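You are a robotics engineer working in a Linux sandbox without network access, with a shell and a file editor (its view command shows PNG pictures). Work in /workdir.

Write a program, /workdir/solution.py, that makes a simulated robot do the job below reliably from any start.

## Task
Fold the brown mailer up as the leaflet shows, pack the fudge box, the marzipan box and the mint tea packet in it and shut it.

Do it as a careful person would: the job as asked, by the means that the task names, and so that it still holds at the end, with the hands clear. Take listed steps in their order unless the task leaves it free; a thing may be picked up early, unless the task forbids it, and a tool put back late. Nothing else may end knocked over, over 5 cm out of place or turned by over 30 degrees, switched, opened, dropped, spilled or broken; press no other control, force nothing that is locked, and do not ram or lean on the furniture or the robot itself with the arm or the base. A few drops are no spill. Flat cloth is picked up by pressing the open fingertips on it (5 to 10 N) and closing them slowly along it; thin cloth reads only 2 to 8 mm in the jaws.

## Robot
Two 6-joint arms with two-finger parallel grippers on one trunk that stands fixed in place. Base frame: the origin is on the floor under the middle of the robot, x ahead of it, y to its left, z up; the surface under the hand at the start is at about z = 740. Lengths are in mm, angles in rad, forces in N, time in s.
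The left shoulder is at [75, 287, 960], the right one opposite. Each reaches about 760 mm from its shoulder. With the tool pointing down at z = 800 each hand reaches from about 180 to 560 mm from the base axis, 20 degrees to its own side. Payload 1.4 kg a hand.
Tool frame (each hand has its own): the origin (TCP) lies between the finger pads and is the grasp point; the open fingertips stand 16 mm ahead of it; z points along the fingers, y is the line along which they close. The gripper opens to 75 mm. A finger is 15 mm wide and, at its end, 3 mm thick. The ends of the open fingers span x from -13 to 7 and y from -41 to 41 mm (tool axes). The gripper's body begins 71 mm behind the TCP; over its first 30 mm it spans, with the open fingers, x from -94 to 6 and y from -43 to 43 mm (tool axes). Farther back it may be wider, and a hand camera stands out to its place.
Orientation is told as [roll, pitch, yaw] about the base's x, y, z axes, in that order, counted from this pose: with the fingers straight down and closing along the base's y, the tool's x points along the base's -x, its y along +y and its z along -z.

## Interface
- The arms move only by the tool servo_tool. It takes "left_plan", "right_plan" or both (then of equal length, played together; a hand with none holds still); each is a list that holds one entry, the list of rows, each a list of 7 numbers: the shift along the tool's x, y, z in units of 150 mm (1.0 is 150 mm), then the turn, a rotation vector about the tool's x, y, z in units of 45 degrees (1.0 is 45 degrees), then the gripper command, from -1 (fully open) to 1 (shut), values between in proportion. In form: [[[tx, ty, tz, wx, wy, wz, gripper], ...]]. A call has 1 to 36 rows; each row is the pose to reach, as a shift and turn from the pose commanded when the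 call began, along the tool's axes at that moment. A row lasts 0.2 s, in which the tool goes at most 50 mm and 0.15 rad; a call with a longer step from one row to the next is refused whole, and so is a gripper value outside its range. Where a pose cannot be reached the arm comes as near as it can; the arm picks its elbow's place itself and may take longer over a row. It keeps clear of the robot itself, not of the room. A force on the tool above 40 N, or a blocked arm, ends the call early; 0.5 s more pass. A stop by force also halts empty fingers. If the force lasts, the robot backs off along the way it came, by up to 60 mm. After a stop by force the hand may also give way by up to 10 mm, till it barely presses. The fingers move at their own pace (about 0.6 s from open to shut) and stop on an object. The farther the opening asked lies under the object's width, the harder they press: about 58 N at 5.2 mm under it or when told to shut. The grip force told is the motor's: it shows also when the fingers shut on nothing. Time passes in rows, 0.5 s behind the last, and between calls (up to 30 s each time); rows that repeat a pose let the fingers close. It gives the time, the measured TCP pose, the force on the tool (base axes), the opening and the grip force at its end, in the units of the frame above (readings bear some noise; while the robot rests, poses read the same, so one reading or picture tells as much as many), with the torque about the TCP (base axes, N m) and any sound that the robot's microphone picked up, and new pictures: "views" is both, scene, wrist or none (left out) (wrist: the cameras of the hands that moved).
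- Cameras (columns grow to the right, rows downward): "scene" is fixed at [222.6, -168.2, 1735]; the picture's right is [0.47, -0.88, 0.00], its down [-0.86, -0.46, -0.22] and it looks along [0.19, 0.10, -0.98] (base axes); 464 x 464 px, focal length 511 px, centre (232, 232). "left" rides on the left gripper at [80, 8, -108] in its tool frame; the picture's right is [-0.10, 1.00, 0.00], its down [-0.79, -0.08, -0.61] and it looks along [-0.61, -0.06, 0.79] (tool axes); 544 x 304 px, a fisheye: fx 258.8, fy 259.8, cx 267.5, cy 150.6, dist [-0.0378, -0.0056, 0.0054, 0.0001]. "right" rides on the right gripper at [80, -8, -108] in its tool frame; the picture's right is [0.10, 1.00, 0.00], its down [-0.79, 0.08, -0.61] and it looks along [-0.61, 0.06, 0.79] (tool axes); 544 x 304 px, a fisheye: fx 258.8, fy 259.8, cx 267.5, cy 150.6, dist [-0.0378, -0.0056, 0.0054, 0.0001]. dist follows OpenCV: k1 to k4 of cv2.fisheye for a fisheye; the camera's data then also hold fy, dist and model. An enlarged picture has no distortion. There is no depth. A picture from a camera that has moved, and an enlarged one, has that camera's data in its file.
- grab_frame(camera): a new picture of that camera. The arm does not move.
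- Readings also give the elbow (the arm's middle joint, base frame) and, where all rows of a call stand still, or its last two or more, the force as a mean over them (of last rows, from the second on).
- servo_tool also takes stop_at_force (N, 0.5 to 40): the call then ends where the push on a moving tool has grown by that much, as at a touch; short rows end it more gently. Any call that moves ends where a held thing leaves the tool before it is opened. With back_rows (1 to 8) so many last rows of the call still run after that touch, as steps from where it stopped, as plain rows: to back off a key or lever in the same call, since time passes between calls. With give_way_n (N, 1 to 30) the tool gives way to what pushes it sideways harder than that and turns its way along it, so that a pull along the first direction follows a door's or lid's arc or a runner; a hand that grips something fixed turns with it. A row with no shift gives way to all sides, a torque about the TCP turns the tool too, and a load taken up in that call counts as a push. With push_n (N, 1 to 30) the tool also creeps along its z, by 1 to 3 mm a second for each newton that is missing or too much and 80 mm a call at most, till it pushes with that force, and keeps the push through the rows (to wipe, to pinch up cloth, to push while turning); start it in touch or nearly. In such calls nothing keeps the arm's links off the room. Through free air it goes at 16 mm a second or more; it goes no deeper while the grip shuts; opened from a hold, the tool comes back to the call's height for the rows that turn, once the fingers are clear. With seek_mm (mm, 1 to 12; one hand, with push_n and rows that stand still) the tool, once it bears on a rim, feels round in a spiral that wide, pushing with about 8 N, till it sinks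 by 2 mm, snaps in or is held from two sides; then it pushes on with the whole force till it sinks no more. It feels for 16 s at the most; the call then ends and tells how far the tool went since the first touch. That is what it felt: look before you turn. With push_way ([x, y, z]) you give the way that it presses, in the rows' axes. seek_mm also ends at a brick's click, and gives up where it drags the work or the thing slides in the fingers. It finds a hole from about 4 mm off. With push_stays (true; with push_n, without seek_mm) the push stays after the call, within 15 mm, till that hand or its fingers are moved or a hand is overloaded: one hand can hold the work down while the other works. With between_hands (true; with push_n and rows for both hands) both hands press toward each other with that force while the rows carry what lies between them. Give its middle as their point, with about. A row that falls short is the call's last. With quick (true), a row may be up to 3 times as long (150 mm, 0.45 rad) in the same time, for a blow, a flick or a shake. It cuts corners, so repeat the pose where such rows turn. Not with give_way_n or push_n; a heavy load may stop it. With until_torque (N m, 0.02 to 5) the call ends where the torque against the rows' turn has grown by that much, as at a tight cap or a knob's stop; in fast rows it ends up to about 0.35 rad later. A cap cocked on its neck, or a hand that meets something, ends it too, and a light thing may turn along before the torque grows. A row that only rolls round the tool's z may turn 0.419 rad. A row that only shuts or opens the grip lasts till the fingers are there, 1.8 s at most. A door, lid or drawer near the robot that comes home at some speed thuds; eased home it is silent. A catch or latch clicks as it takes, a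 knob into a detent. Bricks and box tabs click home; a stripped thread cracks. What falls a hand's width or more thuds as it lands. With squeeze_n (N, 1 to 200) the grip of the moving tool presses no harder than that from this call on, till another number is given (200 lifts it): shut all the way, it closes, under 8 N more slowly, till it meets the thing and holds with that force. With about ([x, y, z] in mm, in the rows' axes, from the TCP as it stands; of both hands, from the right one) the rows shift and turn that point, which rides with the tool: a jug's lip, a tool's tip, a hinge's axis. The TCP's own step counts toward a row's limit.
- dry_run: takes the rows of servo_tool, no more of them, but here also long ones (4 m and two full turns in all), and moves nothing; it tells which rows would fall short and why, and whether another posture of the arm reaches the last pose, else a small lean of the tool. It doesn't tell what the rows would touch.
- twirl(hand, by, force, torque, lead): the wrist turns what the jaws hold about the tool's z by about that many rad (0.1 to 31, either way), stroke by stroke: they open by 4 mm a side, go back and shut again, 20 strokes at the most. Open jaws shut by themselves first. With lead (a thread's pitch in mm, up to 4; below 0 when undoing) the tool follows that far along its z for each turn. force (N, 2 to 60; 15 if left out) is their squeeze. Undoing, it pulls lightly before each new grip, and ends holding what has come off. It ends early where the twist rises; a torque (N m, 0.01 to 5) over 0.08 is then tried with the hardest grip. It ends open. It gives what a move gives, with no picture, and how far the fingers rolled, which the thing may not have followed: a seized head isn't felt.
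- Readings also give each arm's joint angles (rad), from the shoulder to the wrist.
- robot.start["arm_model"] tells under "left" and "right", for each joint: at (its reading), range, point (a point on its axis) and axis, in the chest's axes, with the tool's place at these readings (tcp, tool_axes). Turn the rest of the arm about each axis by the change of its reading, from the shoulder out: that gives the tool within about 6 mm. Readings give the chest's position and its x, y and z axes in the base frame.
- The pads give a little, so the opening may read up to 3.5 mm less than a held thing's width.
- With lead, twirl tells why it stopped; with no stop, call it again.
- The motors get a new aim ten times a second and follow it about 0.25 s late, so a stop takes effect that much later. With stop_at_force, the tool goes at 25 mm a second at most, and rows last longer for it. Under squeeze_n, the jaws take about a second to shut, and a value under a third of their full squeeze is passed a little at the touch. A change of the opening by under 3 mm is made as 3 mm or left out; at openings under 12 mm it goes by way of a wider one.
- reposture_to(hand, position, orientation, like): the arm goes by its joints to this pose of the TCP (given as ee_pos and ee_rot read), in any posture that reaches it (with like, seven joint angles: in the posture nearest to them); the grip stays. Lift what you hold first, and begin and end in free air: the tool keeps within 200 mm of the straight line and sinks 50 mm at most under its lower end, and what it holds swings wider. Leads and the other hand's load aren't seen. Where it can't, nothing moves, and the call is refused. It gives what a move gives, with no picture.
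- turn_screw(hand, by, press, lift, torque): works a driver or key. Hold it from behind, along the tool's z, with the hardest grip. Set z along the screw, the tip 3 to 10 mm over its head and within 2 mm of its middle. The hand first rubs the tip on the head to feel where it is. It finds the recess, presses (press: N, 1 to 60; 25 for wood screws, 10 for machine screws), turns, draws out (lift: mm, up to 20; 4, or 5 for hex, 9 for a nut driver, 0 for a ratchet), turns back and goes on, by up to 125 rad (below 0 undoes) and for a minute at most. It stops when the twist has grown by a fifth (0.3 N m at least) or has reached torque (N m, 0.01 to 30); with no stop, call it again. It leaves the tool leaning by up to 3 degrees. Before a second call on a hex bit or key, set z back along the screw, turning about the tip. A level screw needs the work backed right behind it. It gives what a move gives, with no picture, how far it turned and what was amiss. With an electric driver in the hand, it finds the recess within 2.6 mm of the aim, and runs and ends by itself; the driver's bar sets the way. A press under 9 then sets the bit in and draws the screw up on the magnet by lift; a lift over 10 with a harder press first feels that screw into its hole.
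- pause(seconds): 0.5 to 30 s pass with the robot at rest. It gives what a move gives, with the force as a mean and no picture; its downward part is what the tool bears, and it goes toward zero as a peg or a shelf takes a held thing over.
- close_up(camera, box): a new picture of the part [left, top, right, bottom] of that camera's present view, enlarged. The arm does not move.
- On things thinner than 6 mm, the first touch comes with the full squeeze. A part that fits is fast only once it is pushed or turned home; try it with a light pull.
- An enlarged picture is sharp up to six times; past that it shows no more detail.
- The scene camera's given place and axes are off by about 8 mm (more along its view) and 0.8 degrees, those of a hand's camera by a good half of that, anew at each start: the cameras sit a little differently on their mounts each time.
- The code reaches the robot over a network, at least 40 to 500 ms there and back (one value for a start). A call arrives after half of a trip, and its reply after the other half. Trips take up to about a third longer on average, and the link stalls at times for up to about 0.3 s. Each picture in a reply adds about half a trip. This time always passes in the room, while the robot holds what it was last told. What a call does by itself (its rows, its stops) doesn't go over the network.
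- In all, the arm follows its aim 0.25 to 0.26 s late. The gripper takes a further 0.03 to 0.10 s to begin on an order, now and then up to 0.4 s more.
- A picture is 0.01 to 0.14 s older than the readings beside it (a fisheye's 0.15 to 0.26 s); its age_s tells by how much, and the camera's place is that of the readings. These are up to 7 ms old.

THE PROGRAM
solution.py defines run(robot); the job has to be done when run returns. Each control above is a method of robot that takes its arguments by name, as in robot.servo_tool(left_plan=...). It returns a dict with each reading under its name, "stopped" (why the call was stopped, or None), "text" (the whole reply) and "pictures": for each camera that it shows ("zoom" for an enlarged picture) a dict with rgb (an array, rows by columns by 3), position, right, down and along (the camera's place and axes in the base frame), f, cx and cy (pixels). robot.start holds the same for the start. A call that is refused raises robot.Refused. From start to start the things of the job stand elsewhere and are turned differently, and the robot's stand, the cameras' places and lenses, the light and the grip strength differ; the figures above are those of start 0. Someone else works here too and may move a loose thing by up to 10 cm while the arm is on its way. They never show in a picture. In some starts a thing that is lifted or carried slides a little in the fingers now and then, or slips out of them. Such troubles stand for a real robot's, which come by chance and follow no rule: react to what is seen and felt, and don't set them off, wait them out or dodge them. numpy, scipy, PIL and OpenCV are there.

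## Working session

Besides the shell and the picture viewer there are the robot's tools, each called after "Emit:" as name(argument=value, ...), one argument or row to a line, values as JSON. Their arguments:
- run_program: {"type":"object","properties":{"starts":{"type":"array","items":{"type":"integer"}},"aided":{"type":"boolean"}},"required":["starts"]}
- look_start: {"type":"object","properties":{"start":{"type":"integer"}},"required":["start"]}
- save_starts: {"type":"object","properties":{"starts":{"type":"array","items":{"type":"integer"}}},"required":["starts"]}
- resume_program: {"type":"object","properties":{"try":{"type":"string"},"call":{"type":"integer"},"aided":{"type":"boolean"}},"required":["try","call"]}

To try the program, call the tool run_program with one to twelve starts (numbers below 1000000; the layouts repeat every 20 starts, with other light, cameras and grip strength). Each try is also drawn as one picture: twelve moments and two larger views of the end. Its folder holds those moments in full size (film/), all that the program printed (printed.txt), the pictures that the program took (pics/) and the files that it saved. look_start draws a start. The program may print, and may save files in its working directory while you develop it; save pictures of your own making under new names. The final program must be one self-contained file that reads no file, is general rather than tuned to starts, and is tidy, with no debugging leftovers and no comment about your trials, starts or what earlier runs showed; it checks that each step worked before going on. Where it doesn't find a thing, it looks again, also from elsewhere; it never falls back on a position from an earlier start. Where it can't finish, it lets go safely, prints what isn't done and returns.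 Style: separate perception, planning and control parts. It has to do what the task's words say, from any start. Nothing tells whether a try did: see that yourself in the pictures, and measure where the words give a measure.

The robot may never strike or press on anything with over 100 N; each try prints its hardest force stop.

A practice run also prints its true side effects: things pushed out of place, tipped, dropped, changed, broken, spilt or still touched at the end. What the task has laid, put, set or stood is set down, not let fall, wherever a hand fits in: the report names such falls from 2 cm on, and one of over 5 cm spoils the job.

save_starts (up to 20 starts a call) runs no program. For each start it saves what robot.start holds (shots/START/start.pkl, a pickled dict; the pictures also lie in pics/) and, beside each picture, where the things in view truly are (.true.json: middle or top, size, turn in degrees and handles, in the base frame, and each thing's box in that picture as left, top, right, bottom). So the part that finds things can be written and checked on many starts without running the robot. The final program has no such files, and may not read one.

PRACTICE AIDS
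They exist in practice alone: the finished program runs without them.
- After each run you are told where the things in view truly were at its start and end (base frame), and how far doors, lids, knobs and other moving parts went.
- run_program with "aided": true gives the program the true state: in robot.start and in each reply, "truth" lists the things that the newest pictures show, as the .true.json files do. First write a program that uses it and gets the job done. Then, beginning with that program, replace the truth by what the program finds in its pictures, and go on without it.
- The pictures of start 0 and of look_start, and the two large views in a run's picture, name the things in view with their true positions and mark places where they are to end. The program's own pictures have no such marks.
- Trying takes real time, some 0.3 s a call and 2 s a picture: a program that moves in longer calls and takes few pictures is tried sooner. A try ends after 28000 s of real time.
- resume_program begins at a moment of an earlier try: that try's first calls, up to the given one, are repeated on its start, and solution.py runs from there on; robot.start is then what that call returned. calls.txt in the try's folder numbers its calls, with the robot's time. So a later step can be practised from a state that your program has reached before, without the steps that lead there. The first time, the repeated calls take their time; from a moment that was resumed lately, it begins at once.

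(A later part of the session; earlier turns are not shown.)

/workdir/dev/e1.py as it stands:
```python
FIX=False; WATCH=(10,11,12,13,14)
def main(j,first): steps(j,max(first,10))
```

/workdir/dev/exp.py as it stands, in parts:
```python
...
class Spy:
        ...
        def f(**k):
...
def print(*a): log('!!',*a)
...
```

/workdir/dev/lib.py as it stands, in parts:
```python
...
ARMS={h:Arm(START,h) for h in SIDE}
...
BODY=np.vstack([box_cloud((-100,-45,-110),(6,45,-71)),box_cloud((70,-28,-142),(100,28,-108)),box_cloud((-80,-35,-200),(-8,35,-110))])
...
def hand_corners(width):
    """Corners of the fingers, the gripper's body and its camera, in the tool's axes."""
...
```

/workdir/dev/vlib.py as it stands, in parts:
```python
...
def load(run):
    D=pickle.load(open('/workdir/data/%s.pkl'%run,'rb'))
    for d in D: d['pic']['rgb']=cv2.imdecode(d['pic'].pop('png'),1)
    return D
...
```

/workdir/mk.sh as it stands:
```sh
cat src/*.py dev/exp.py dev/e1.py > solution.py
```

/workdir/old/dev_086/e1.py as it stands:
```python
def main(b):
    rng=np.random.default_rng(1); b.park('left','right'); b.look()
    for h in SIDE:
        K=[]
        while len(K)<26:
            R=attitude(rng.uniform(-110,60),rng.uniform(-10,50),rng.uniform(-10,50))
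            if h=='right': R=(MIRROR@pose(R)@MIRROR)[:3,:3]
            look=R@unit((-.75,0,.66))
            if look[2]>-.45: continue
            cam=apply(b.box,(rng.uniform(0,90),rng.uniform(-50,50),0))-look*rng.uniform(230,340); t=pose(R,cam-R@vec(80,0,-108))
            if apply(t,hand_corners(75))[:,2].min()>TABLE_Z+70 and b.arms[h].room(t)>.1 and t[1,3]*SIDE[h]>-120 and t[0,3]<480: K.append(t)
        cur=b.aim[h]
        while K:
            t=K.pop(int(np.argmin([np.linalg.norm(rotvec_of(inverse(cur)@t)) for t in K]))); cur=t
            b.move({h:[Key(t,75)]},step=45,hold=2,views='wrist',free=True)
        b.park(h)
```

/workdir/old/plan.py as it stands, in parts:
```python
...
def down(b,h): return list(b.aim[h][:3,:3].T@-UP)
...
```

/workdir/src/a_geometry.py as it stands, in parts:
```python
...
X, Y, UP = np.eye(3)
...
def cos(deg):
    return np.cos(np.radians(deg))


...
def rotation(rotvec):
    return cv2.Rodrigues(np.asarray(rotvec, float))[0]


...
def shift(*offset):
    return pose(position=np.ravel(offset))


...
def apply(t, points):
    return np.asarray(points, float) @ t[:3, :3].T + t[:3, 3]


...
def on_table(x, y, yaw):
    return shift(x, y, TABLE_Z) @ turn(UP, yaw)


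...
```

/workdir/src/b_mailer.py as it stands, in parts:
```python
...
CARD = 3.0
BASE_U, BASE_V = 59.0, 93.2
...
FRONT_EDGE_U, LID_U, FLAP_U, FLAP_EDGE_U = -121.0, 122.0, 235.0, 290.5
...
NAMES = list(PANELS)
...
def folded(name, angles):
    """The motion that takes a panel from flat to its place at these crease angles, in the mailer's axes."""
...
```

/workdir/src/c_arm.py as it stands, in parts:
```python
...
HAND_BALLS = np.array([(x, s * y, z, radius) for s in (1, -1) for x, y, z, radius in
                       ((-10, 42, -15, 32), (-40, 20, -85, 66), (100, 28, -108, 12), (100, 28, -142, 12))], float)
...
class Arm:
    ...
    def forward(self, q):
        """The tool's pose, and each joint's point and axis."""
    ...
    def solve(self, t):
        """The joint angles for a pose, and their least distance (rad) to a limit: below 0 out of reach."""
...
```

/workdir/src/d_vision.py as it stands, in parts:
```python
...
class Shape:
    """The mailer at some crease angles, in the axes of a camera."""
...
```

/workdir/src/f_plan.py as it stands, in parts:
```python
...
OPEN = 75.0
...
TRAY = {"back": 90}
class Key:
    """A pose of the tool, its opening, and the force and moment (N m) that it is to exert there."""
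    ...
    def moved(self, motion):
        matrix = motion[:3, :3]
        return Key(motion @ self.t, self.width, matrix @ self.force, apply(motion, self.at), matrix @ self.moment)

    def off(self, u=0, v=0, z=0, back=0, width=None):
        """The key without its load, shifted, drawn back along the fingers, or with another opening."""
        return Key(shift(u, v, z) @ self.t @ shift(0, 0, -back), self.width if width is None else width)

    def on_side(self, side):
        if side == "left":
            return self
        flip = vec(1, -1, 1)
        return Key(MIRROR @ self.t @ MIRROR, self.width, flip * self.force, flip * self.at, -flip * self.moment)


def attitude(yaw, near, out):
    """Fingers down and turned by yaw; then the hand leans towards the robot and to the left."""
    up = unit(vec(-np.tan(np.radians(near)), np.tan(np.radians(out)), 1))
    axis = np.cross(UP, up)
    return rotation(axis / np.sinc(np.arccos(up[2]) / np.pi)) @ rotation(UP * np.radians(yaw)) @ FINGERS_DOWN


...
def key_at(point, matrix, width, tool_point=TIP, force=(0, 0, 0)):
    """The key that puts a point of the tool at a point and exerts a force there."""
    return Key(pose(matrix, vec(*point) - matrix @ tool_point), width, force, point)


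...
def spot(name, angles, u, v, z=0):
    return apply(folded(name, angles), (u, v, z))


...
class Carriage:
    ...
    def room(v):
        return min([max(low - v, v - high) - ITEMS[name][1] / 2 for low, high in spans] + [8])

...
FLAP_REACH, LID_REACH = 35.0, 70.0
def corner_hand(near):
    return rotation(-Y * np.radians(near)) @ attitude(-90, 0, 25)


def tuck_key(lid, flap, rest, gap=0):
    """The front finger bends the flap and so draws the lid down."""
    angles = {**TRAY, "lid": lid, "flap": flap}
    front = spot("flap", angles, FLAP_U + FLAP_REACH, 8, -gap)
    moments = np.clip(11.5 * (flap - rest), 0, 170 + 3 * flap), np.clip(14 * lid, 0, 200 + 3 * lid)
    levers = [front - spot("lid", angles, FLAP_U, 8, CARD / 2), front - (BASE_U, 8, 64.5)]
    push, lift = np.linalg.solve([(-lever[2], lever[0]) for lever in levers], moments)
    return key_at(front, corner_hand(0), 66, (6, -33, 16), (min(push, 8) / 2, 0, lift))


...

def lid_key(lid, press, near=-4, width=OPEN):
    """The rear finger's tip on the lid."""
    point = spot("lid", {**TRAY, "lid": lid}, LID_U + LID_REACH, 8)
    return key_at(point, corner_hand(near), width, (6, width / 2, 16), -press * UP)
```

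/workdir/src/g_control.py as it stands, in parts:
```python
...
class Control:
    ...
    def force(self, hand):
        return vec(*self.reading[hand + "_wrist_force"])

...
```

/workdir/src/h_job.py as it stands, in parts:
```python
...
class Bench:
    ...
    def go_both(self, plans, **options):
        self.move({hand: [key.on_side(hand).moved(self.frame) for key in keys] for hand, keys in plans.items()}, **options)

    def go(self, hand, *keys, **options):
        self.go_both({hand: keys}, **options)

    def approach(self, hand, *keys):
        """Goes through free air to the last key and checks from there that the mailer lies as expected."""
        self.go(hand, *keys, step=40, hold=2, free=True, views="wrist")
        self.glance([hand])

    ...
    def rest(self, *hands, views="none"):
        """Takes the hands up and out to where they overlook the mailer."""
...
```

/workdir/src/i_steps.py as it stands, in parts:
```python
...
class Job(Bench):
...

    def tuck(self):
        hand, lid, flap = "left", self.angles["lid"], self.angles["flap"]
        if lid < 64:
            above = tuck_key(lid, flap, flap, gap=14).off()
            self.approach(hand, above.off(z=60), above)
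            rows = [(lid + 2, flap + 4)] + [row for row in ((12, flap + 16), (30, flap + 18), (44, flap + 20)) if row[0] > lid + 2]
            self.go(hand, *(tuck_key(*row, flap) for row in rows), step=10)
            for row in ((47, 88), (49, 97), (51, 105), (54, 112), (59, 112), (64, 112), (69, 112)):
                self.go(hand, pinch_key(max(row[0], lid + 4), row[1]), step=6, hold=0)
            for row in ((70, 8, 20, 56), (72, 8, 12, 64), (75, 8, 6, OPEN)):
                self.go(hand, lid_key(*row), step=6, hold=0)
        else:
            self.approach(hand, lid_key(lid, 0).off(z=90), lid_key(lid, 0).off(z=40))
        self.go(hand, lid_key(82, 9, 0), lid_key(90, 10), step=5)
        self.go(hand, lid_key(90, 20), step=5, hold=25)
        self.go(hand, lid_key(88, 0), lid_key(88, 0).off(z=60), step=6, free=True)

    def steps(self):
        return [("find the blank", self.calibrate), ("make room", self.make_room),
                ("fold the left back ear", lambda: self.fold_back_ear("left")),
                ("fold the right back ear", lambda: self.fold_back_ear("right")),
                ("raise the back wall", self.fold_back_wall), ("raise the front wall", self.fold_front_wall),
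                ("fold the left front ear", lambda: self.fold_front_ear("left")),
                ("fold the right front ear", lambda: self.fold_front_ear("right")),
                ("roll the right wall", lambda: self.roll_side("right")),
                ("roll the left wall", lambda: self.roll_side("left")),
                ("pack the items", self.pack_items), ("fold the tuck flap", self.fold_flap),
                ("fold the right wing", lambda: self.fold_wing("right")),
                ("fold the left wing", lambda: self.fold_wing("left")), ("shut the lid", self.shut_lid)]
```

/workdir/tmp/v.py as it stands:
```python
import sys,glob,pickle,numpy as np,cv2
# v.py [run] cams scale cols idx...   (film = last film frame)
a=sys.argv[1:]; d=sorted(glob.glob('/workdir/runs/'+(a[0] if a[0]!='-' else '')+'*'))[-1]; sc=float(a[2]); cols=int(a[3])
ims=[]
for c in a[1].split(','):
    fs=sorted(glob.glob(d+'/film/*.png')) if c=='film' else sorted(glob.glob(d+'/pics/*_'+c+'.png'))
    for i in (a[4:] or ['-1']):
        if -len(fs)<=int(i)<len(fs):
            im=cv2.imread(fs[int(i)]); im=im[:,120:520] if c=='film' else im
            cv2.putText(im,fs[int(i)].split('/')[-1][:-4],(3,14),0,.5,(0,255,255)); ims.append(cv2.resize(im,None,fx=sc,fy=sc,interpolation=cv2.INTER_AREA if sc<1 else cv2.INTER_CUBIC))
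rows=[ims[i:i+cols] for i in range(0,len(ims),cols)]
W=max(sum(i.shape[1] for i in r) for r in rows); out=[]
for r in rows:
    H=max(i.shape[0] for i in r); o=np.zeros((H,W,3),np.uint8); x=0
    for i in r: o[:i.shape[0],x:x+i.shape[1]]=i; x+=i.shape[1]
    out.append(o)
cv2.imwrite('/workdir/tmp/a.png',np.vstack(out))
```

Emit:
resume_program(
  try="093_start5",
  call=251,
  aided=true,
)

```text
start 5: the program ran to its end; ended at 817 s after 64 calls; force stops 0; side effects: none; picture: runs/094_start5/film.png
truly, at the start (base frame, mm): brown mailer middle [386.0, 24.0, 741.0], turned -97.0 degrees; fudge box middle [598.0, 234.0, 749.0], turned -13.0 degrees; brown mailer inside top [390.0, 23.0, 743.0], turned -97.0 degrees; marzipan box middle [415.0, -254.0, 749.0], turned -15.0 degrees; mint tea packet middle [544.0, -218.0, 749.0], turned 103.0 degrees; waste strainer middle [361.0, 481.0, 765.0], turned -90.0 degrees; waste bowl middle [361.0, 571.0, 780.0], turned -90.0 degrees; brown mailer right inner wall middle [362.0, -169.0, 741.0], turned to 0.0 degrees (shut 90.0, open 0.0); brown mailer right front ear middle [283.0, -80.0, 741.0], turned to -0.0 degrees (shut 90.0, open 0.0); brown mailer right wall top middle [366.0, -135.0, 741.0], turned to 0.0 degrees (shut 90.0, open 0.0); brown mailer right outer wall middle [370.0, -100.0, 741.0], turned to -0.0 degrees (shut 90.0, open 0.0); thumb screw middle [451.0, 481.0, 779.0], turned -90.0 degrees; brown mailer right back ear middle [460.0, -103.0, 741.0], turned to 0.0 degrees (shut 90.0, open 0.0); waste gasket middle [451.0, 571.0, 765.0], turned -90.0 degrees; brown mailer front wall middle [297.0, 35.0, 741.0], turned to 0.0 degrees (shut 90.0, open 0.0); long slat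 middle [461.0, -353.0, 770.0], turned -180.0 degrees
truly, at the end (base frame, mm): brown mailer middle [418.0, 26.0, 741.0], turned -90.0 degrees; fudge box middle [409.0, 79.0, 752.0], turned 0.0 degrees; marzipan box middle [410.0, 29.0, 752.0], turned 0.0 degrees; mint tea packet middle [416.0, -25.0, 752.0], turned -1.0 degrees; brown mailer right lid wing middle [415.0, -53.0, 818.0], turned to 97.5 degrees (shut 90.0, open 0.0); brown mailer right wall top middle [419.0, -64.0, 805.0], turned to 87.6 degrees (shut 90.0, open 0.0); brown mailer left lid wing middle [415.0, 105.0, 818.0], turned to 96.6 degrees (shut 90.0, open 0.0); brown mailer left wall top middle [418.0, 116.0, 805.0], turned to 80.2 degrees (shut 90.0, open 0.0); brown mailer right outer wall middle [419.0, -68.0, 773.0], turned to 89.6 degrees (shut 90.0, open 0.0); brown mailer left outer wall middle [418.0, 119.0, 773.0], turned to 89.6 degrees (shut 90.0, open 0.0); brown mailer right inner wall middle [418.0, -61.0, 774.0], turned to 91.8 degrees (shut 90.0, open 0.0); brown mailer tuck flap middle [353.0, 26.0, 863.0], turned to 44.3 degrees (shut 90.0, open 0.0); brown mailer lid middle [428.0, 26.0, 837.0], turned to 54.9 degrees (shut 90.0, open 0.0); long slat middle [461.0, -353.0, 770.0], turned -180.0 degrees; brown mailer front wall middle [360.0, 26.0, 773.0], turned to 90.9 degrees (shut 90.0, open 0.0); short slat middle [461.0, -393.0, 770.0], turned -180.0 degrees
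truly, parts that move: brown mailer right inner wall turns from 90 (shut) to 0 (open) degrees: 0 at the start, 0 to 91.8 on the way, 91.8 at the end; brown mailer right front ear turns from 90 (shut) to 0 (open) degrees: -0 at the start, -0 to 89.5 on the way, 89.5 at the end; brown mailer right wall top turns from 90 (shut) to 0 (open) degrees: 0 at the start, 0 to 87.8 on the way, 87.6 at the end; brown mailer right outer wall turns from 90 (shut) to 0 (open) degrees: -0 at the start, -0 to 89.6 on the way, 89.6 at the end; brown mailer right back ear turns from 90 (shut) to 0 (open) degrees: 0 at the start, 0 to 0 on the way, 0 at the end; brown mailer front wall turns from 90 (shut) to 0 (open) degrees: 0 at the start, 0 to 91.2 on the way, 90.9 at the end; brown mailer right lid wing turns from 90 (shut) to 0 (open) degrees: 0.1 at the start, 0.1 to 166.7 on the way, 97.5 at the end; brown mailer left lid wing turns from 90 (shut) to 0 (open) degrees: -1.3 at the start, -1.3 to 165.5 on the way, 96.6 at the end
```

```bash
cd /workdir && ./lg
```

```text
--- 094_start5
resume 0.3 093_start5/sta stage 13
== 13 fold the left wing
== 14 shut the lid
shut? False -1.1~0.9 sh0.00 -1.5
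252 L[74 4 213] F[1 0 1] w66 M[367 30]0
 glance sh0.83/40 [1 0 0] d[0 -4]0.2 Rtop:82/88 Ltop:76/80
253 L[-17 6 128] F[4 -4 2] w66 flap=84 lid=46
254 L[-23 6 115] F[-6 2 2] w58 M[374 29]1 flap=78 lid=52
255 L[-30 7 108] F[4 -2 1] w53 flap=71 lid=60
256 L[-33 9 102] F[4 -2 1] w49 lid=65
257 L[-36 9 95] F[4 -4 0] w45 M[375 29]0 flap=69 lid=69
258 L[-38 10 87] F[4 -3 1] w45 M[376 29]0 flap=66 lid=74
259 L[-41 10 78] F[2 -3 0] w45 M[377 29]0 flap=65 lid=79
260 L[-43 11 70] F[2 -3 0] w45 flap=62 lid=83
261 L[-41 11 75] F[-2 2 2] w56 M[378 29]0 flap=60 lid=79
262 L[-43 10 78] F[-2 2 3] w64 flap=56
263 L[-49 9 77] F[-3 3 2] w75 lid=80
264 L[-49 9 72] F[-4 3 22] w74 flap=38 lid=87
265 L[-53 12 67] F[-3 2 24] w75 flap=31
266 L[-47 3 130] F[-1 0 -4] w75 flap=44 lid=54
267 L[-39 210 174] F[-4 -1 -2] w75 R[-40 -209 173] F[-5 0 -1] w75
S@267 n2 sh0.86 lid=52~1.5 d[-1 -3]0.3 Rtop:83/88 Ltop:76/80 flap:57/44
shut? False 51.8~1.5 sh0.86 54.4
268 L[-35 5 140] F[-1 -1 3] w66
 glance sh0.69/48 [0 0 0] d[-1 -3]0.3 Rtop:83/88 Ltop:76/80 flap:57/44
269 L[-38 7 118] F[-2 1 3] w66 flap=52 lid=57
270 L[-40 8 98] F[3 -3 1] w57 M[381 29]0 flap=56 lid=68
271 L[-40 10 94] F[4 -4 0] w53 M[382 29]0 lid=70
272 L[-39 10 92] F[3 -4 -1] w49 M[384 29]0 flap=57 lid=73
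273 L[-38 10 91] F[4 -3 0] w45 M[387 29]0
274 L[-39 11 86] F[4 -4 0] w45 M[389 29]0 lid=76
275 L[-41 11 77] F[4 -2 -1] w45 lid=80
276 L[-43 11 69] F[3 -2 0] w45 lid=84
277 L[-41 10 74] F[-2 3 0] w57 M[390 28]0 lid=80
278 L[-44 10 76] F[-3 3 1] w64 M[391 28]0 flap=56
279 L[-51 10 76] F[-3 2 2] w74 lid=82
280 L[-51 10 72] F[-6 4 24] w74 flap=36 lid=87
281 L[-54 11 67] F[-3 4 25] w74 flap=30
282 L[-47 3 129] F[1 -1 -4] w74 flap=44 lid=55
283 L[-40 209 174] F[-5 1 -1] w74 R[-40 -209 173] F[-5 0 -1] w75
S@283 n2 sh0.91 lid=50~1.5 d[-1 -3]-0.2 Rtop:83/88 Ltop:76/80 back:95/91 lid:50/55 flap:50/44
shut? False 50.1~1.5 sh0.91 54.8
284 L[-33 5 150] F[1 0 3] w66
 glance sh0.98/62 [-1 -1 0] d[0 -2]-0.4 Rtop:83/88 Ltop:76/80
285 L[-37 7 125] F[0 0 2] w66 flap=48
286 L[-39 8 102] F[-1 0 3] w58 M[395 28]0 flap=57 lid=65
287 L[-38 8 97] F[4 -4 0] w54 M[396 28]0 lid=69
288 L[-37 9 94] F[4 -3 0] w50 M[399 28]0 lid=71
289 L[-36 9 93] F[5 -3 0] w46 M[401 28]0 lid=73
290 L[-39 10 84] F[3 -4 0] w46 M[402 28]0 lid=76
291 L[-41 10 77] F[4 -4 -2] w46 M[403 28]-1 lid=80
292 L[-43 11 68] F[3 -2 0] w46 lid=84
293 L[-42 9 73] F[-3 3 2] w56 M[405 27]0 lid=80
294 L[-42 8 75] F[-3 2 2] w64
295 L[-51 9 75] F[-4 3 3] w75 lid=83
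296 L[-50 9 72] F[-4 4 24] w74 flap=36 lid=87
297 L[-54 12 67] F[-2 1 25] w74 flap=30
298 L[-47 3 128] F[1 -1 -3] w75 flap=44 lid=55
299 L[-39 208 174] F[-3 1 -1] w75 R[-40 -210 173] F[-4 1 0] w75
S@299 n2 sh0.90 lid=50~1.6 d[-1 -4]-0.0 Rtop:83/88 Ltop:76/80 back:95/91 lid:50/55 flap:50/44
shut? False 49.8~1.6 sh0.90 54.9
300 L[-32 4 150] F[0 0 3] w66
 glance sh0.98/62 [-1 -1 0] d[-1 -3]-0.2 Rtop:83/88 Ltop:76/80
301 L[-36 7 126] F[-1 -1 2] w66 flap=47
302 L[-38 9 102] F[1 -1 2] w57 M[408 27]0 flap=56 lid=65
303 L[-38 9 97] F[3 -2 -1] w53 M[410 27]0 lid=69
304 L[-37 9 95] F[2 -1 -1] w49 M[413 27]0 lid=71
305 L[-35 10 93] F[5 -4 -1] w45 M[416 27]0 flap=58
306 L[-39 11 85] F[5 -2 0] w45 lid=76
307 L[-41 11 78] F[3 -2 2] w45 flap=60 lid=79
308 L[-43 11 69] F[3 -3 -1] w45 flap=57 lid=84
309 L[-43 11 73] F[-4 3 3] w57 M[418 26]0 flap=56 lid=80
310 L[-43 9 76] F[-2 2 1] w64
311 L[-51 10 75] F[-4 3 2] w75 lid=83
312 L[-51 10 72] F[-5 4 24] w74 flap=36 lid=87
313 L[-55 12 67] F[-2 3 25] w74 flap=30
314 L[-47 4 128] F[0 0 -4] w75 flap=44 lid=55
315 L[-40 209 175] F[-1 0 0] w75 R[-40 -210 173] F[-7 0 -2] w75
S@315 n2 sh0.90 lid=50~1.6 d[-1 -3]-0.1 Rtop:83/88 back:95/91 lid:50/55 flap:51/44
shut? False 50.0~1.6 sh0.90 54.9
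!! y", line 1802, in shut_lid
 self.achieve("shutting the lid", self.is_shut, self.tuck, outcomes, ["lid"])
 ~~~~~~~~~~~~^^^^^^^^^^^^^^^^^^^^^^^^^^^^^^^^^^^^^^^^^^^^^^^^^^^^^^^^^^^^^^^^
 File "solution.py", line 1438, in achieve
 raise Unfinished(what)
<run_path>.Unfinished: shutting the lid
END stage 14 cpu 4 calls 64 {'Rin': 92, 'Rfe': 90, 'Rtop': 88, 'Rout': 90, 'Rbe': 90, 'front': 91, 'Lin': 99, 'Lfe': 90, 'Ltop': 80, 'Lout': 90, 'Lbe'
```

```bash
cd /workdir && python3 - <<'E'
p='src/f_plan.py'; s=open(p).read()
a=s.index("def tuck_key("); b=s.index("def lid_key(")
s=s[:a]+'''def corner_moments(lid, flap, rest):
    """The moments (N mm) with which flap and lid spring back."""
    return np.clip(11.5 * (flap - rest), 0, 170 + 3 * flap), np.clip(14 * lid, 0, 200 + 3 * lid)


def tuck_key(lid, flap, rest, gap=0):
    """The front finger bends the flap and so draws the lid down."""
    angles = {**TRAY, "lid": lid, "flap": flap}
    front = spot("flap", angles, FLAP_U + FLAP_REACH, 8, -gap)
    levers = [front - spot("lid", angles, FLAP_U, 8, CARD / 2), front - (BASE_U, 8, 64.5)]
    push, lift = np.linalg.solve([(-lever[2], lever[0]) for lever in levers], corner_moments(lid, flap, rest))
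    return key_at(front, corner_hand(0), 66, (6, -33, 16), (min(push, 8) / 2, 0, lift))


def pinch_key(lid, flap, rest, slack=0):
    """The fingertips pinch the corner of flap and lid: the front one bends the flap in, the rear one lowers the lid."""
    angles = {**TRAY, "lid": lid, "flap": flap}
    front, rear = spot("flap", angles, FLAP_U + FLAP_REACH, 8), spot("lid", angles, LID_U + LID_REACH, 8)
    span, (flap_moment, lid_moment) = rear - front, corner_moments(lid, flap, rest)
    bending = flap_moment / FLAP_REACH
    lowering = max(0, lid_moment - bending * (FLAP_REACH + (FLAP_U - LID_U) * cos(flap))) / LID_REACH
    bending, lowering = bending * folded("flap", angles)[:3, 2], lowering * folded("lid", angles)[:3, 2]
    width = np.linalg.norm(span) + slack
    t = key_at(front, corner_hand(np.degrees(np.arctan2(span[2], span[0]))), width, (6, -width / 2, 16)).t
    return Key(t, width, bending + lowering, front, np.cross(span, lowering) / 1000)


def backstop_key(gap, push=0):
    """Shut fingertips behind the back wall."""
    matrix = attitude(-45, -4, 32)
    return key_at((BASE_U + CARD / 2 + gap, -6, 48), matrix, 0, (6, 0, 16), -push * X)


'''+s[b:]
s=s.replace("def lid_key(lid, press, near=-4, width=OPEN):","def lid_key(lid, press, near=-4, width=OPEN, push=0):").replace("(6, width / 2, 16), -press * UP)","(6, width / 2, 16), (push, 0, -press))")
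open(p,'w').write(s)

p='src/i_steps.py'; s=open(p).read()
a=s.index("    def tuck("); b=s.index("    def steps(")
s=s[:a]+'''    def tuck(self):
        hand, stop, lid, flap = "left", "right", self.angles["lid"], self.angles["flap"]
        if lid < 64:
            above = tuck_key(lid, flap, flap, gap=14).off()
            self.approach(hand, above.off(z=60), above)
            rows = [(lid + 2, flap + 4)] + [row for row in ((12, flap + 16), (30, flap + 18), (44, flap + 20)) if row[0] > lid + 2]
            self.go(hand, *(tuck_key(*row, flap) for row in rows), step=10)
            self.go(stop, backstop_key(40).off(v=120, z=120), backstop_key(25).off(z=60), backstop_key(10), free=True)
            self.go(stop, backstop_key(2), step=6)
            keys = [pinch_key(angle, bend, flap, slack) for angle, bend, slack in
                    ((46, 90, 10), (47, 100, 10), (48, 110, 8), (52, 112, 2), (58, 112, 1), (64, 112, 1), (69, 112, 1))]
            keys += [lid_key(70, 8, 20, 56, 6), lid_key(72, 8, 12, 64, 2), lid_key(75, 8, 6)]
            for key in keys:
                self.go_both({hand: [key], stop: [backstop_key(0, max(key.force[0] - 2, 0))]}, step=6, hold=0)
            self.go(stop, backstop_key(15), backstop_key(25).off(z=70))
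            self.rest(stop)
        else:
            self.approach(hand, lid_key(lid, 0).off(z=90), lid_key(lid, 0).off(z=40))
        self.go(hand, lid_key(82, 9, 0), lid_key(90, 10), step=5)
        self.go(hand, lid_key(90, 20), step=5, hold=25)
        self.go(hand, lid_key(88, 0), lid_key(88, 0).off(z=60), step=6, free=True)

'''+s[b:]
open(p,'w').write(s)
E
cat > tmp/c2.py <<'E'
exec(open('/workdir/dev/lib.py').read())
B=on_table(365,30,0); b=backstop_key(0,9).on_side('right')
def cloud(t):
    return apply(t,np.vstack([BODY,hand_corners(40)]))
print('%.2f'%ARMS['right'].room(B@b.t))
for k,ang in [(tuck_key(44,76,56),(44,76))]+[(pinch_key(r[0],r[1],56,r[2]),r) for r in ((46, 90, 10), (47, 100, 10), (48, 110, 8), (52, 112, 2), (58, 112, 1), (64, 112, 1), (69, 112, 1))]:
    A={n:90 for n in NAMES}; A.update(base=0,lid=ang[0],flap=ang[1]); rim=Shape(np.eye(4),[A[n] for n in NAMES]).rim
    pl=ARMS['left'].forward(ARMS['left'].solve(B@k.t)[0])[1]; pr=ARMS['right'].forward(ARMS['right'].solve(B@b.t)[0])[1]
    print(apply(k.t,[(6,k.width/2,16),(6,-k.width/2,16)]).round().ravel(),'w%.0f'%k.width,k.force,'%.2f'%ARMS['left'].room(B@k.t),'hands %d'%cKDTree(cloud(k.t)).query(cloud(b.t))[0].min(),'lid %d'%cKDTree(apply(b.t,BODY)).query(rim)[0].min(),'wrists %d'%np.linalg.norm(pl[4]-pr[4]),
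      'balls %d'%(np.linalg.norm(apply(k.t,HAND_BALLS[:,:3])[:,None]-apply(b.t,HAND_BALLS[:,:3]),axis=2)-HAND_BALLS[:,3]-HAND_BALLS[:,3:]).min())
E
python3 tmp/c2.py; sed -i 's/def main(j,first): .*/def main(j,first):\n    a=j.achieve; j.achieve=lambda *x,**k: a(*x,**{**k,"tries":1}); steps(j,max(first,10))/' dev/e1.py; sh mk.sh
```

```text
0.23
[ 15.   8. 130. -51.   8. 130.] w66 [ 1.96  0.   -5.36] 0.54 hands 29 lid 8 wrists 169 balls -34
[ 20.   8. 113. -48.   8. 119.] w68 [ 8.04  0.   -7.76] 0.50 hands 16 lid 11 wrists 145 balls -40
[ 19.   8. 113. -44.   8. 113.] w63 [ 9.95  0.   -8.72] 0.55 hands 20 lid 12 wrists 157 balls -39
[ 16.   8. 113. -39.   8. 108.] w56 [ 9.46  0.   -9.56] 0.60 hands 24 lid 13 wrists 169 balls -37
[  7.   8. 109. -41.   8. 101.] w49 [ 9.83  0.   -9.19] 0.59 hands 32 lid 17 wrists 185 balls -28
[  1.   8. 103. -44.   8.  90.] w48 [10.6   0.   -8.33] 0.49 hands 40 lid 25 wrists 204 balls -18
[ -2.   8.  97. -47.   8.  79.] w48 [11.3  0.  -7.4] 0.40 hands 45 lid 33 wrists 223 balls -10
[ -5.   8.  91. -47.   8.  70.] w48 [11.83  0.   -6.59] 0.33 hands 47 lid 40 wrists 238 balls -3
```

Emit:
resume_program(
  try="093_start5",
  call=251,
  aided=true,
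)

```text
start 5: the program ran to its end; ended at 709 s after 8 calls; force stops 0; side effects: none; picture: runs/095_start5/film.png
truly, at the start (base frame, mm): brown mailer middle [386.0, 24.0, 741.0], turned -97.0 degrees; fudge box middle [598.0, 234.0, 749.0], turned -13.0 degrees; brown mailer inside top [390.0, 23.0, 743.0], turned -97.0 degrees; marzipan box middle [415.0, -254.0, 749.0], turned -15.0 degrees; mint tea packet middle [544.0, -218.0, 749.0], turned 103.0 degrees; waste strainer middle [361.0, 481.0, 765.0], turned -90.0 degrees; waste bowl middle [361.0, 571.0, 780.0], turned -90.0 degrees; brown mailer right inner wall middle [362.0, -169.0, 741.0], turned to 0.0 degrees (shut 90.0, open 0.0); brown mailer right front ear middle [283.0, -80.0, 741.0], turned to -0.0 degrees (shut 90.0, open 0.0); brown mailer right wall top middle [366.0, -135.0, 741.0], turned to 0.0 degrees (shut 90.0, open 0.0); brown mailer right outer wall middle [370.0, -100.0, 741.0], turned to -0.0 degrees (shut 90.0, open 0.0); thumb screw middle [451.0, 481.0, 779.0], turned -90.0 degrees; brown mailer right back ear middle [460.0, -103.0, 741.0], turned to 0.0 degrees (shut 90.0, open 0.0); waste gasket middle [451.0, 571.0, 765.0], turned -90.0 degrees; brown mailer front wall middle [297.0, 35.0, 741.0], turned to 0.0 degrees (shut 90.0, open 0.0); long slat middle [461.0, -353.0, 770.0], turned -180.0 degrees
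truly, at the end (base frame, mm): brown mailer middle [370.0, 27.0, 741.0], turned -95.0 degrees; fudge box middle [372.0, 78.0, 752.0], turned -6.0 degrees; brown mailer inside top [374.0, 26.0, 743.0], turned -95.0 degrees; marzipan box middle [367.0, 29.0, 752.0], turned -6.0 degrees; mint tea packet middle [368.0, -24.0, 752.0], turned -6.0 degrees; brown mailer right lid wing middle [376.0, -53.0, 847.0], turned to 97.5 degrees (shut 90.0, open 0.0); brown mailer left lid wing middle [388.0, 105.0, 847.0], turned to 96.7 degrees (shut 90.0, open 0.0); brown mailer right wall top middle [363.0, -63.0, 805.0], turned to 87.6 degrees (shut 90.0, open 0.0); brown mailer left wall top middle [377.0, 116.0, 805.0], turned to 80.1 degrees (shut 90.0, open 0.0); brown mailer right outer wall middle [362.0, -67.0, 773.0], turned to 89.6 degrees (shut 90.0, open 0.0); brown mailer left outer wall middle [378.0, 120.0, 773.0], turned to 89.6 degrees (shut 90.0, open 0.0); brown mailer right inner wall middle [363.0, -59.0, 774.0], turned to 91.7 degrees (shut 90.0, open 0.0); brown mailer left inner wall middle [377.0, 113.0, 775.0], turned to 99.1 degrees (shut 90.0, open 0.0); brown mailer tuck flap middle [350.0, 28.0, 909.0], turned to 62.3 degrees (shut 90.0, open 0.0); brown mailer lid middle [403.0, 24.0, 856.0], turned to 24.8 degrees (shut 90.0, open 0.0); brown mailer front wall middle [311.0, 31.0, 773.0], turned to 89.9 degrees (shut 90.0, open 0.0)
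truly, parts that move: brown mailer right inner wall turns from 90 (shut) to 0 (open) degrees: 0 at the start, 0 to 91.7 on the way, 91.7 at the end; brown mailer right front ear turns from 90 (shut) to 0 (open) degrees: -0 at the start, -0 to -0 on the way, -0 at the end; brown mailer right wall top turns from 90 (shut) to 0 (open) degrees: 0 at the start, 0 to 87.7 on the way, 87.6 at the end; brown mailer right outer wall turns from 90 (shut) to 0 (open) degrees: -0 at the start, -0 to 89.6 on the way, 89.6 at the end; brown mailer right back ear turns from 90 (shut) to 0 (open) degrees: 0 at the start, 0 to 0 on the way, 0 at the end; brown mailer front wall turns from 90 (shut) to 0 (open) degrees: 0 at the start, 0 to 89.9 on the way, 89.9 at the end; brown mailer right lid wing turns from 90 (shut) to 0 (open) degrees: 97.7 at the start, 97.5 to 97.7 on the way, 97.5 at the end; brown mailer left lid wing turns from 90 (shut) to 0 (open) degrees: 97 at the start, 96.7 to 97 on the way, 96.7 at the end
```

```bash
cd /workdir && ./lg
```

```text
--- 095_start5
resume 0.3 093_start5/sta stage 13
== 13 fold the left wing
== 14 shut the lid
shut? False -1.1~0.9 sh0.00 -1.5
252 L[74 3 213] F[-8 5 -4] w66 M[367 30]0
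 glance sh0.82/40 [0 0 0] d[0 -4]0.3 Rtop:82/88 Ltop:76/80
253 L[-17 6 129] F[4 -4 2] w66 M[368 30]0 flap=84 lid=46
254 R[73 9 51] F[2 1 1] w0
255 R[66 9 45] F[10 4 -1] w0 M[367 30]0
256 L[-4 7 119] F[-10 4 2] w69 R[62 9 45] F[13 2 0] w0 M[366 30]0 flap=110 {'left hand out of reach, ap': 'row 6 (row 6: the arm would meet the other
!! shutting the lid: a pose is out of reach
257 R[57 -28 100] F[4 1 -2] w24 M[379 26]0 flap=106 lid=39
258 L[12 28 182] F[-1 -1 -4] w75 M[374 28]-2 flap=62 lid=30
259 L[-34 211 174] F[-1 -1 1] w75 R[-42 -210 176] F[4 1 0] w74 M[370 27]-5 lid=25
S@259 n2 sh0.91 lid=22~1.7 d[-1 -3]0.2 Rtop:82/88 Ltop:75/80 Lout:93/90
shut? False 22.5~1.7 sh0.91 24.8
!! tion.py", line 1964, in <lambda>
 a=j.achieve; j.achieve=lambda *x,**k: a(*x,**{**k,"tries":1}); steps(j,max(first,10))
 ~^^^^^^^^^^^^^^^^^^^^^^
 File "solution.py", line 1452, in achieve
 raise Unfinished(what)
<run_path>.Unfinished: shutting the lid
END stage 14 cpu 1 calls 8 {'Rin': 92, 'Rfe': 90, 'Rtop': 88, 'Rout': 90, 'Rbe': 90, 'front': 90, 'Lin': 99, 'Lfe': 90, 'Ltop': 80, 'Lout': 90, 'Lbe':
```

```bash
cd /workdir && grep -o "row 6: the arm.*" runs/095_start5/log.txt | head -2; cat > tmp/c2.py <<'E'
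exec(open('/workdir/dev/lib.py').read())
B=on_table(365,30,0)
def cloud(t): return apply(t,np.vstack([BODY,hand_corners(40)]))
def balls(k,b): return (np.linalg.norm(apply(k.t,HAND_BALLS[:,:3])[:,None]-apply(b.t,HAND_BALLS[:,:3]),axis=2)-HAND_BALLS[:,3]-HAND_BALLS[:,3:]).min()
old=key_at((BASE_U + CARD / 2, 22, 36), attitude(0, 0, 28), OPEN, (6, 0, 16)).on_side('right'); ol=key_at((-5,7,114),attitude(-90,5,25),70)
print('old',balls(ol,old),cKDTree(cloud(ol.t)).query(cloud(old.t))[0].min())
A={n:90 for n in NAMES}; A.update(base=0,lid=44,flap=80); rim=Shape(np.eye(4),[A[n] for n in NAMES]).rim
for lo in (25,35,42):
  corner_hand=lambda near: rotation(-Y * np.radians(near)) @ attitude(-90, 0, lo)
  ks=[pinch_key(46,90,56,10).moved(shift(8,0,0)),pinch_key(69,112,56),tuck_key(0,56,56,14).off(z=60),lid_key(90,10)]
  print(lo,[round(ARMS['left'].room(B@k.t),2) for k in ks])
  for yaw,near,out in ((-45,-4,32),(-45,-4,45),(-30,-4,45),(-15,-4,45),(-30,-10,45),(-45,-10,55),(-60,-10,55),(-30,-10,55)):
    b=key_at((BASE_U + CARD / 2, -6, 48), attitude(yaw,near,out), 0, (6,0,16)).on_side('right')
    print('  ',yaw,near,out,'room %.2f'%ARMS['right'].room(B@b.t),'balls %d hands %d'%(balls(ks[0],b),cKDTree(cloud(ks[0].t)).query(cloud(b.t))[0].min()),'lid %d'%cKDTree(apply(b.t,BODY)).query(rim)[0].min())
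E
python3 tmp/c2.py
```

```text
row 6: the arm would meet the other arm; short by 5.0 mm and 0.'}
old -0.6525851755767178 42.33132066784247
25 [np.float64(0.48), np.float64(0.33), np.float64(-0.02), np.float64(0.5)]
   -45 -4 32 room 0.23 balls -48 hands 12 lid 8
   -45 -4 45 room 0.35 balls -37 hands 28 lid 18
   -30 -4 45 room 0.34 balls -26 hands 31 lid 7
   -15 -4 45 room 0.33 balls -14 hands 35 lid 0
   -30 -10 45 room 0.27 balls -20 hands 35 lid 12
   -45 -10 55 room 0.37 balls -21 hands 42 lid 30
   -60 -10 55 room 0.40 balls -30 hands 34 lid 30
   -30 -10 55 room 0.35 balls -14 hands 44 lid 20
35 [np.float64(0.56), np.float64(0.33), np.float64(0.12), np.float64(0.5)]
   -45 -4 32 room 0.23 balls -45 hands 19 lid 8
   -45 -4 45 room 0.35 balls -33 hands 29 lid 18
   -30 -4 45 room 0.34 balls -22 hands 33 lid 7
   -15 -4 45 room 0.33 balls -11 hands 40 lid 0
   -30 -10 45 room 0.27 balls -16 hands 39 lid 12
   -45 -10 55 room 0.37 balls -17 hands 42 lid 30
   -60 -10 55 room 0.40 balls -25 hands 39 lid 30
   -30 -10 55 room 0.35 balls -14 hands 44 lid 20
42 [np.float64(0.62), np.float64(0.33), np.float64(0.19), np.float64(0.5)]
   -45 -4 32 room 0.23 balls -43 hands 20 lid 8
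   -45 -4 45 room 0.35 balls -30 hands 30 lid 18
   -30 -4 45 room 0.34 balls -19 hands 33 lid 7
   -15 -4 45 room 0.33 balls -10 hands 41 lid 0
   -30 -10 45 room 0.27 balls -14 hands 39 lid 12
   -45 -10 55 room 0.37 balls -15 hands 42 lid 30
   -60 -10 55 room 0.40 balls -22 hands 42 lid 30
   -30 -10 55 room 0.35 balls -14 hands 44 lid 20
```

```bash
cd /workdir && sed -i 's/attitude(-90, 0, 25)$/attitude(-90, 0, 35)/; s/matrix = attitude(-45, -4, 32)/matrix = attitude(-32, -14, 55)/; s/corner_hand(np.degrees(np.arctan2(span\[2\], span\[0\]))), width/corner_hand(max(np.degrees(np.arctan2(span[2], span[0])), 4)), width/' src/f_plan.py && grep -n "corner_hand" src/f_plan.py && sh mk.sh
```

```text
321:def corner_hand(near):
336:    return key_at(front, corner_hand(0), 66, (6, -33, 16), (min(push, 8) / 2, 0, lift))
348:    t = key_at(front, corner_hand(max(np.degrees(np.arctan2(span[2], span[0])), 4)), width, (6, -width / 2, 16)).t
361:    return key_at(point, corner_hand(near), width, (6, width / 2, 16), (push, 0, -press))
```

Emit:
resume_program(
  try="093_start5",
  call=251,
  aided=true,
)

```text
start 5: the program ran to its end; ended at 741 s after 22 calls; force stops 0; side effects: none; picture: runs/096_start5/film.png
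truly, at the start (base frame, mm): brown mailer middle [386.0, 24.0, 741.0], turned -97.0 degrees; fudge box middle [598.0, 234.0, 749.0], turned -13.0 degrees; brown mailer inside top [390.0, 23.0, 743.0], turned -97.0 degrees; marzipan box middle [415.0, -254.0, 749.0], turned -15.0 degrees; mint tea packet middle [544.0, -218.0, 749.0], turned 103.0 degrees; waste strainer middle [361.0, 481.0, 765.0], turned -90.0 degrees; waste bowl middle [361.0, 571.0, 780.0], turned -90.0 degrees; brown mailer right inner wall middle [362.0, -169.0, 741.0], turned to 0.0 degrees (shut 90.0, open 0.0); brown mailer right front ear middle [283.0, -80.0, 741.0], turned to -0.0 degrees (shut 90.0, open 0.0); brown mailer right wall top middle [366.0, -135.0, 741.0], turned to 0.0 degrees (shut 90.0, open 0.0); brown mailer right outer wall middle [370.0, -100.0, 741.0], turned to -0.0 degrees (shut 90.0, open 0.0); thumb screw middle [451.0, 481.0, 779.0], turned -90.0 degrees; brown mailer right back ear middle [460.0, -103.0, 741.0], turned to 0.0 degrees (shut 90.0, open 0.0); waste gasket middle [451.0, 571.0, 765.0], turned -90.0 degrees; brown mailer front wall middle [297.0, 35.0, 741.0], turned to 0.0 degrees (shut 90.0, open 0.0); long slat middle [461.0, -353.0, 770.0], turned -180.0 degrees
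truly, at the end (base frame, mm): brown mailer middle [354.0, 30.0, 741.0], turned -89.0 degrees; brown mailer right wall top middle [356.0, -60.0, 805.0], turned to 87.6 degrees (shut 90.0, open 0.0); brown mailer left wall top middle [351.0, 121.0, 805.0], turned to 80.1 degrees (shut 90.0, open 0.0); brown mailer right outer wall middle [356.0, -63.0, 773.0], turned to 89.6 degrees (shut 90.0, open 0.0); brown mailer left outer wall middle [351.0, 124.0, 773.0], turned to 89.6 degrees (shut 90.0, open 0.0); brown mailer right inner wall middle [356.0, -56.0, 774.0], turned to 91.8 degrees (shut 90.0, open 0.0); brown mailer right lid wing middle [357.0, -48.0, 779.0], turned to 97.6 degrees (shut 90.0, open 0.0); brown mailer left inner wall middle [351.0, 117.0, 775.0], turned to 99.1 degrees (shut 90.0, open 0.0); brown mailer left lid wing middle [353.0, 110.0, 779.0], turned to 96.8 degrees (shut 90.0, open 0.0); brown mailer lid middle [354.0, 30.0, 802.0], turned to 91.5 degrees (shut 90.0, open 0.0); brown mailer front wall middle [294.0, 29.0, 773.0], turned to 89.4 degrees (shut 90.0, open 0.0); brown mailer tuck flap middle [297.0, 29.0, 772.0], turned to 88.1 degrees (shut 90.0, open 0.0); long slat middle [461.0, -353.0, 770.0], turned -180.0 degrees; brown mailer back wall middle [412.0, 32.0, 773.0], turned to 90.8 degrees (shut 90.0, open 0.0); short slat middle [461.0, -393.0, 770.0], turned -180.0 degrees; waste strainer middle [361.0, 481.0, 765.0], turned -90.0 degrees
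truly, parts that move: brown mailer right inner wall turns from 90 (shut) to 0 (open) degrees: 0 at the start, 0 to 91.8 on the way, 91.8 at the end; brown mailer right front ear turns from 90 (shut) to 0 (open) degrees: -0 at the start, -0 to -0 on the way, -0 at the end; brown mailer right wall top turns from 90 (shut) to 0 (open) degrees: 0 at the start, 0 to 87.7 on the way, 87.6 at the end; brown mailer right outer wall turns from 90 (shut) to 0 (open) degrees: -0 at the start, -0 to 89.6 on the way, 89.6 at the end; brown mailer right back ear turns from 90 (shut) to 0 (open) degrees: 0 at the start, 0 to 0 on the way, 0 at the end; brown mailer front wall turns from 90 (shut) to 0 (open) degrees: 0 at the start, 0 to 89.9 on the way, 89.4 at the end; brown mailer right lid wing turns from 90 (shut) to 0 (open) degrees: 97.7 at the start, 97.6 to 97.7 on the way, 97.6 at the end; brown mailer left lid wing turns from 90 (shut) to 0 (open) degrees: 97 at the start, 96.8 to 97 on the way, 96.8 at the end
```

```bash
cd /workdir && ./lg
```

```text
--- 096_start5
resume 0.3 093_start5/sta stage 13
== 13 fold the left wing
== 14 shut the lid
shut? False -1.1~0.9 sh0.00 -1.5
252 L[75 5 211] F[9 -3 1] w66 M[367 30]0
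 glance sh0.87/40 [1 0 0] d[-1 -4]0.5 Rtop:82/88 Ltop:76/80
253 L[-18 7 129] F[4 -3 1] w66 M[368 30]0 flap=91 lid=37
254 R[74 8 51] F[2 0 4] w0
255 R[67 8 44] F[10 2 -2] w0
256 L[-2 8 122] F[1 -2 4] w69 R[60 7 44] F[6 0 -2] w0 M[364 29]0 flap=116 lid=34
257 L[-6 8 117] F[-6 -1 7] w64 R[60 8 43] F[1 -2 -1] w0 lid=37
258 L[-9 8 112] F[-4 2 11] w57 R[61 7 44] F[6 0 -2] w0 M[364 29]0 t1 lid=41
259 L[-15 7 106] F[-4 0 10] w51 R[61 7 44] F[13 1 -2] w0 lid=52
260 L[-19 8 97] F[-4 0 7] w50 R[62 7 43] F[6 -1 0] w0 M[364 29]0 t2 lid=60
261 L[-23 8 89] F[-5 0 6] w50 R[61 7 44] F[13 1 -2] w0 M[364 29]0 t1 lid=65
262 L[-25 7 82] F[-8 1 8] w50 R[61 7 44] F[3 -1 -1] w0 M[365 29]0 lid=69
263 L[-27 10 81] F[-7 3 4] w56 R[62 7 45] F[7 1 0] w0 M[364 30]-1 flap=114 lid=67
264 L[-33 9 81] F[1 0 4] w65 R[63 7 45] F[-3 -2 -1] w0 flap=104
265 L[-44 9 79] F[-2 3 4] w75 R[63 7 45] F[-2 -1 0] w0 M[358 30]0 flap=102 lid=74
266 R[92 9 112] F[-1 1 -3] w0 M[354 31]1 flap=100 lid=77
267 R[-41 -209 170] F[4 1 -1] w75 M[353 31]1
268 L[-51 9 70] F[-4 5 17] w75 flap=88 lid=92
269 L[-54 12 66] F[-3 4 22] w75 M[354 31]1
270 L[-46 3 132] F[0 0 -3] w75 M[354 30]1
271 L[-40 208 174] F[-5 1 -3] w75 R[-41 -210 171] F[0 1 -2] w75
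S@271 n2 sh0.95 lid=84~1.0 d[-1 -2]0.4 Rtop:82/88 Rout:93/90 Ltop:75/80 lid:84/92 flap:100/88
272 L[-30 137 82] F[-1 1 2] w75
273 L[-40 209 174] F[-4 0 -2] w75
shut? True 86.8~1.2 sh0.87 91.5
END stage 14 cpu 1 calls 22 {'Rin': 92, 'Rfe': 90, 'Rtop': 88, 'Rout': 90, 'Rbe': 90, 'front': 89, 'Lin': 99, 'Lfe': 90, 'Ltop': 80, 'Lout': 90, 'Lbe'
```

```bash
cd /workdir; cat dev/vlib.py; ls runs/096_start5/pics | tail -8; cat > tmp/s1.py <<'E'
exec(open('/workdir/dev/lib.py').read())
import json
d='/workdir/runs/096_start5'; st=pickle.load(open(d+'/state3.pkl','rb'))[-1]
fs=sorted(glob.glob(d+'/pics/*_left.png')); f=fs[-2]; j=json.load(open(f[:-3]+'json')); print(j.keys())
E
python3 tmp/s1.py; python3 tmp/v.py - left 2 1 -2
```

```text
exec(open('/workdir/dev/lib.py').read())
import time
def load(run):
    D=pickle.load(open('/workdir/data/%s.pkl'%run,'rb'))
    for d in D: d['pic']['rgb']=cv2.imdecode(d['pic'].pop('png'),1)
    return D
def rpose(r,h): return pose(Rotation.from_euler('xyz',r[h+'_ee_rot']).as_matrix()@FINGERS_DOWN,r[h+'_ee_pos'])
def overlays(views,fit,text='',sc=1.5):
    out=[]; i=0
    for k,view in enumerate(views):
        im=cv2.resize(view.rgb[...,::-1],None,fx=sc,fy=sc,interpolation=cv2.INTER_CUBIC if sc>1 else cv2.INTER_AREA)
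        if fit is not None and hasattr(fit,'agrees'):
            o=fit.outlines[k]; n=len(o.points)
            for p,w,a,oc in zip(view.pixels(o.points),fit.worth[i:i+n],fit.agrees[i:i+n],o.before_itself):
                col=(255,255,255) if w==0 else (0,0,255) if not a else (255,255,0) if oc else (255,0,0)
                cv2.circle(im,tuple(int(v) for v in ((p+.5)*sc-.5)*16),14,col,-1,cv2.LINE_AA,4)
            i+=n
        cv2.putText(im,text,(3,14),0,.45,(0,255,255),1,cv2.LINE_AA); out.append(im)
    return out
def sheet(ims,cols=2,f='/workdir/tmp/a.png'):
    while len(ims)%cols: ims.append(ims[0]*0)
    cv2.imwrite(f,np.vstack([np.hstack(ims[i:i+cols]) for i in range(0,len(ims),cols)]))
def shot(k): return pickle.load(open('/workdir/shots/%d/start.pkl'%k,'rb'))
326_left.json
326_left.png
326_right.json
326_right.png
327_left.json
327_left.png
328_left.json
328_left.png
dict_keys(['position', 'right', 'down', 'along', 'f', 'cx', 'cy', 'fy', 'dist', 'model', 'age_s'])
```

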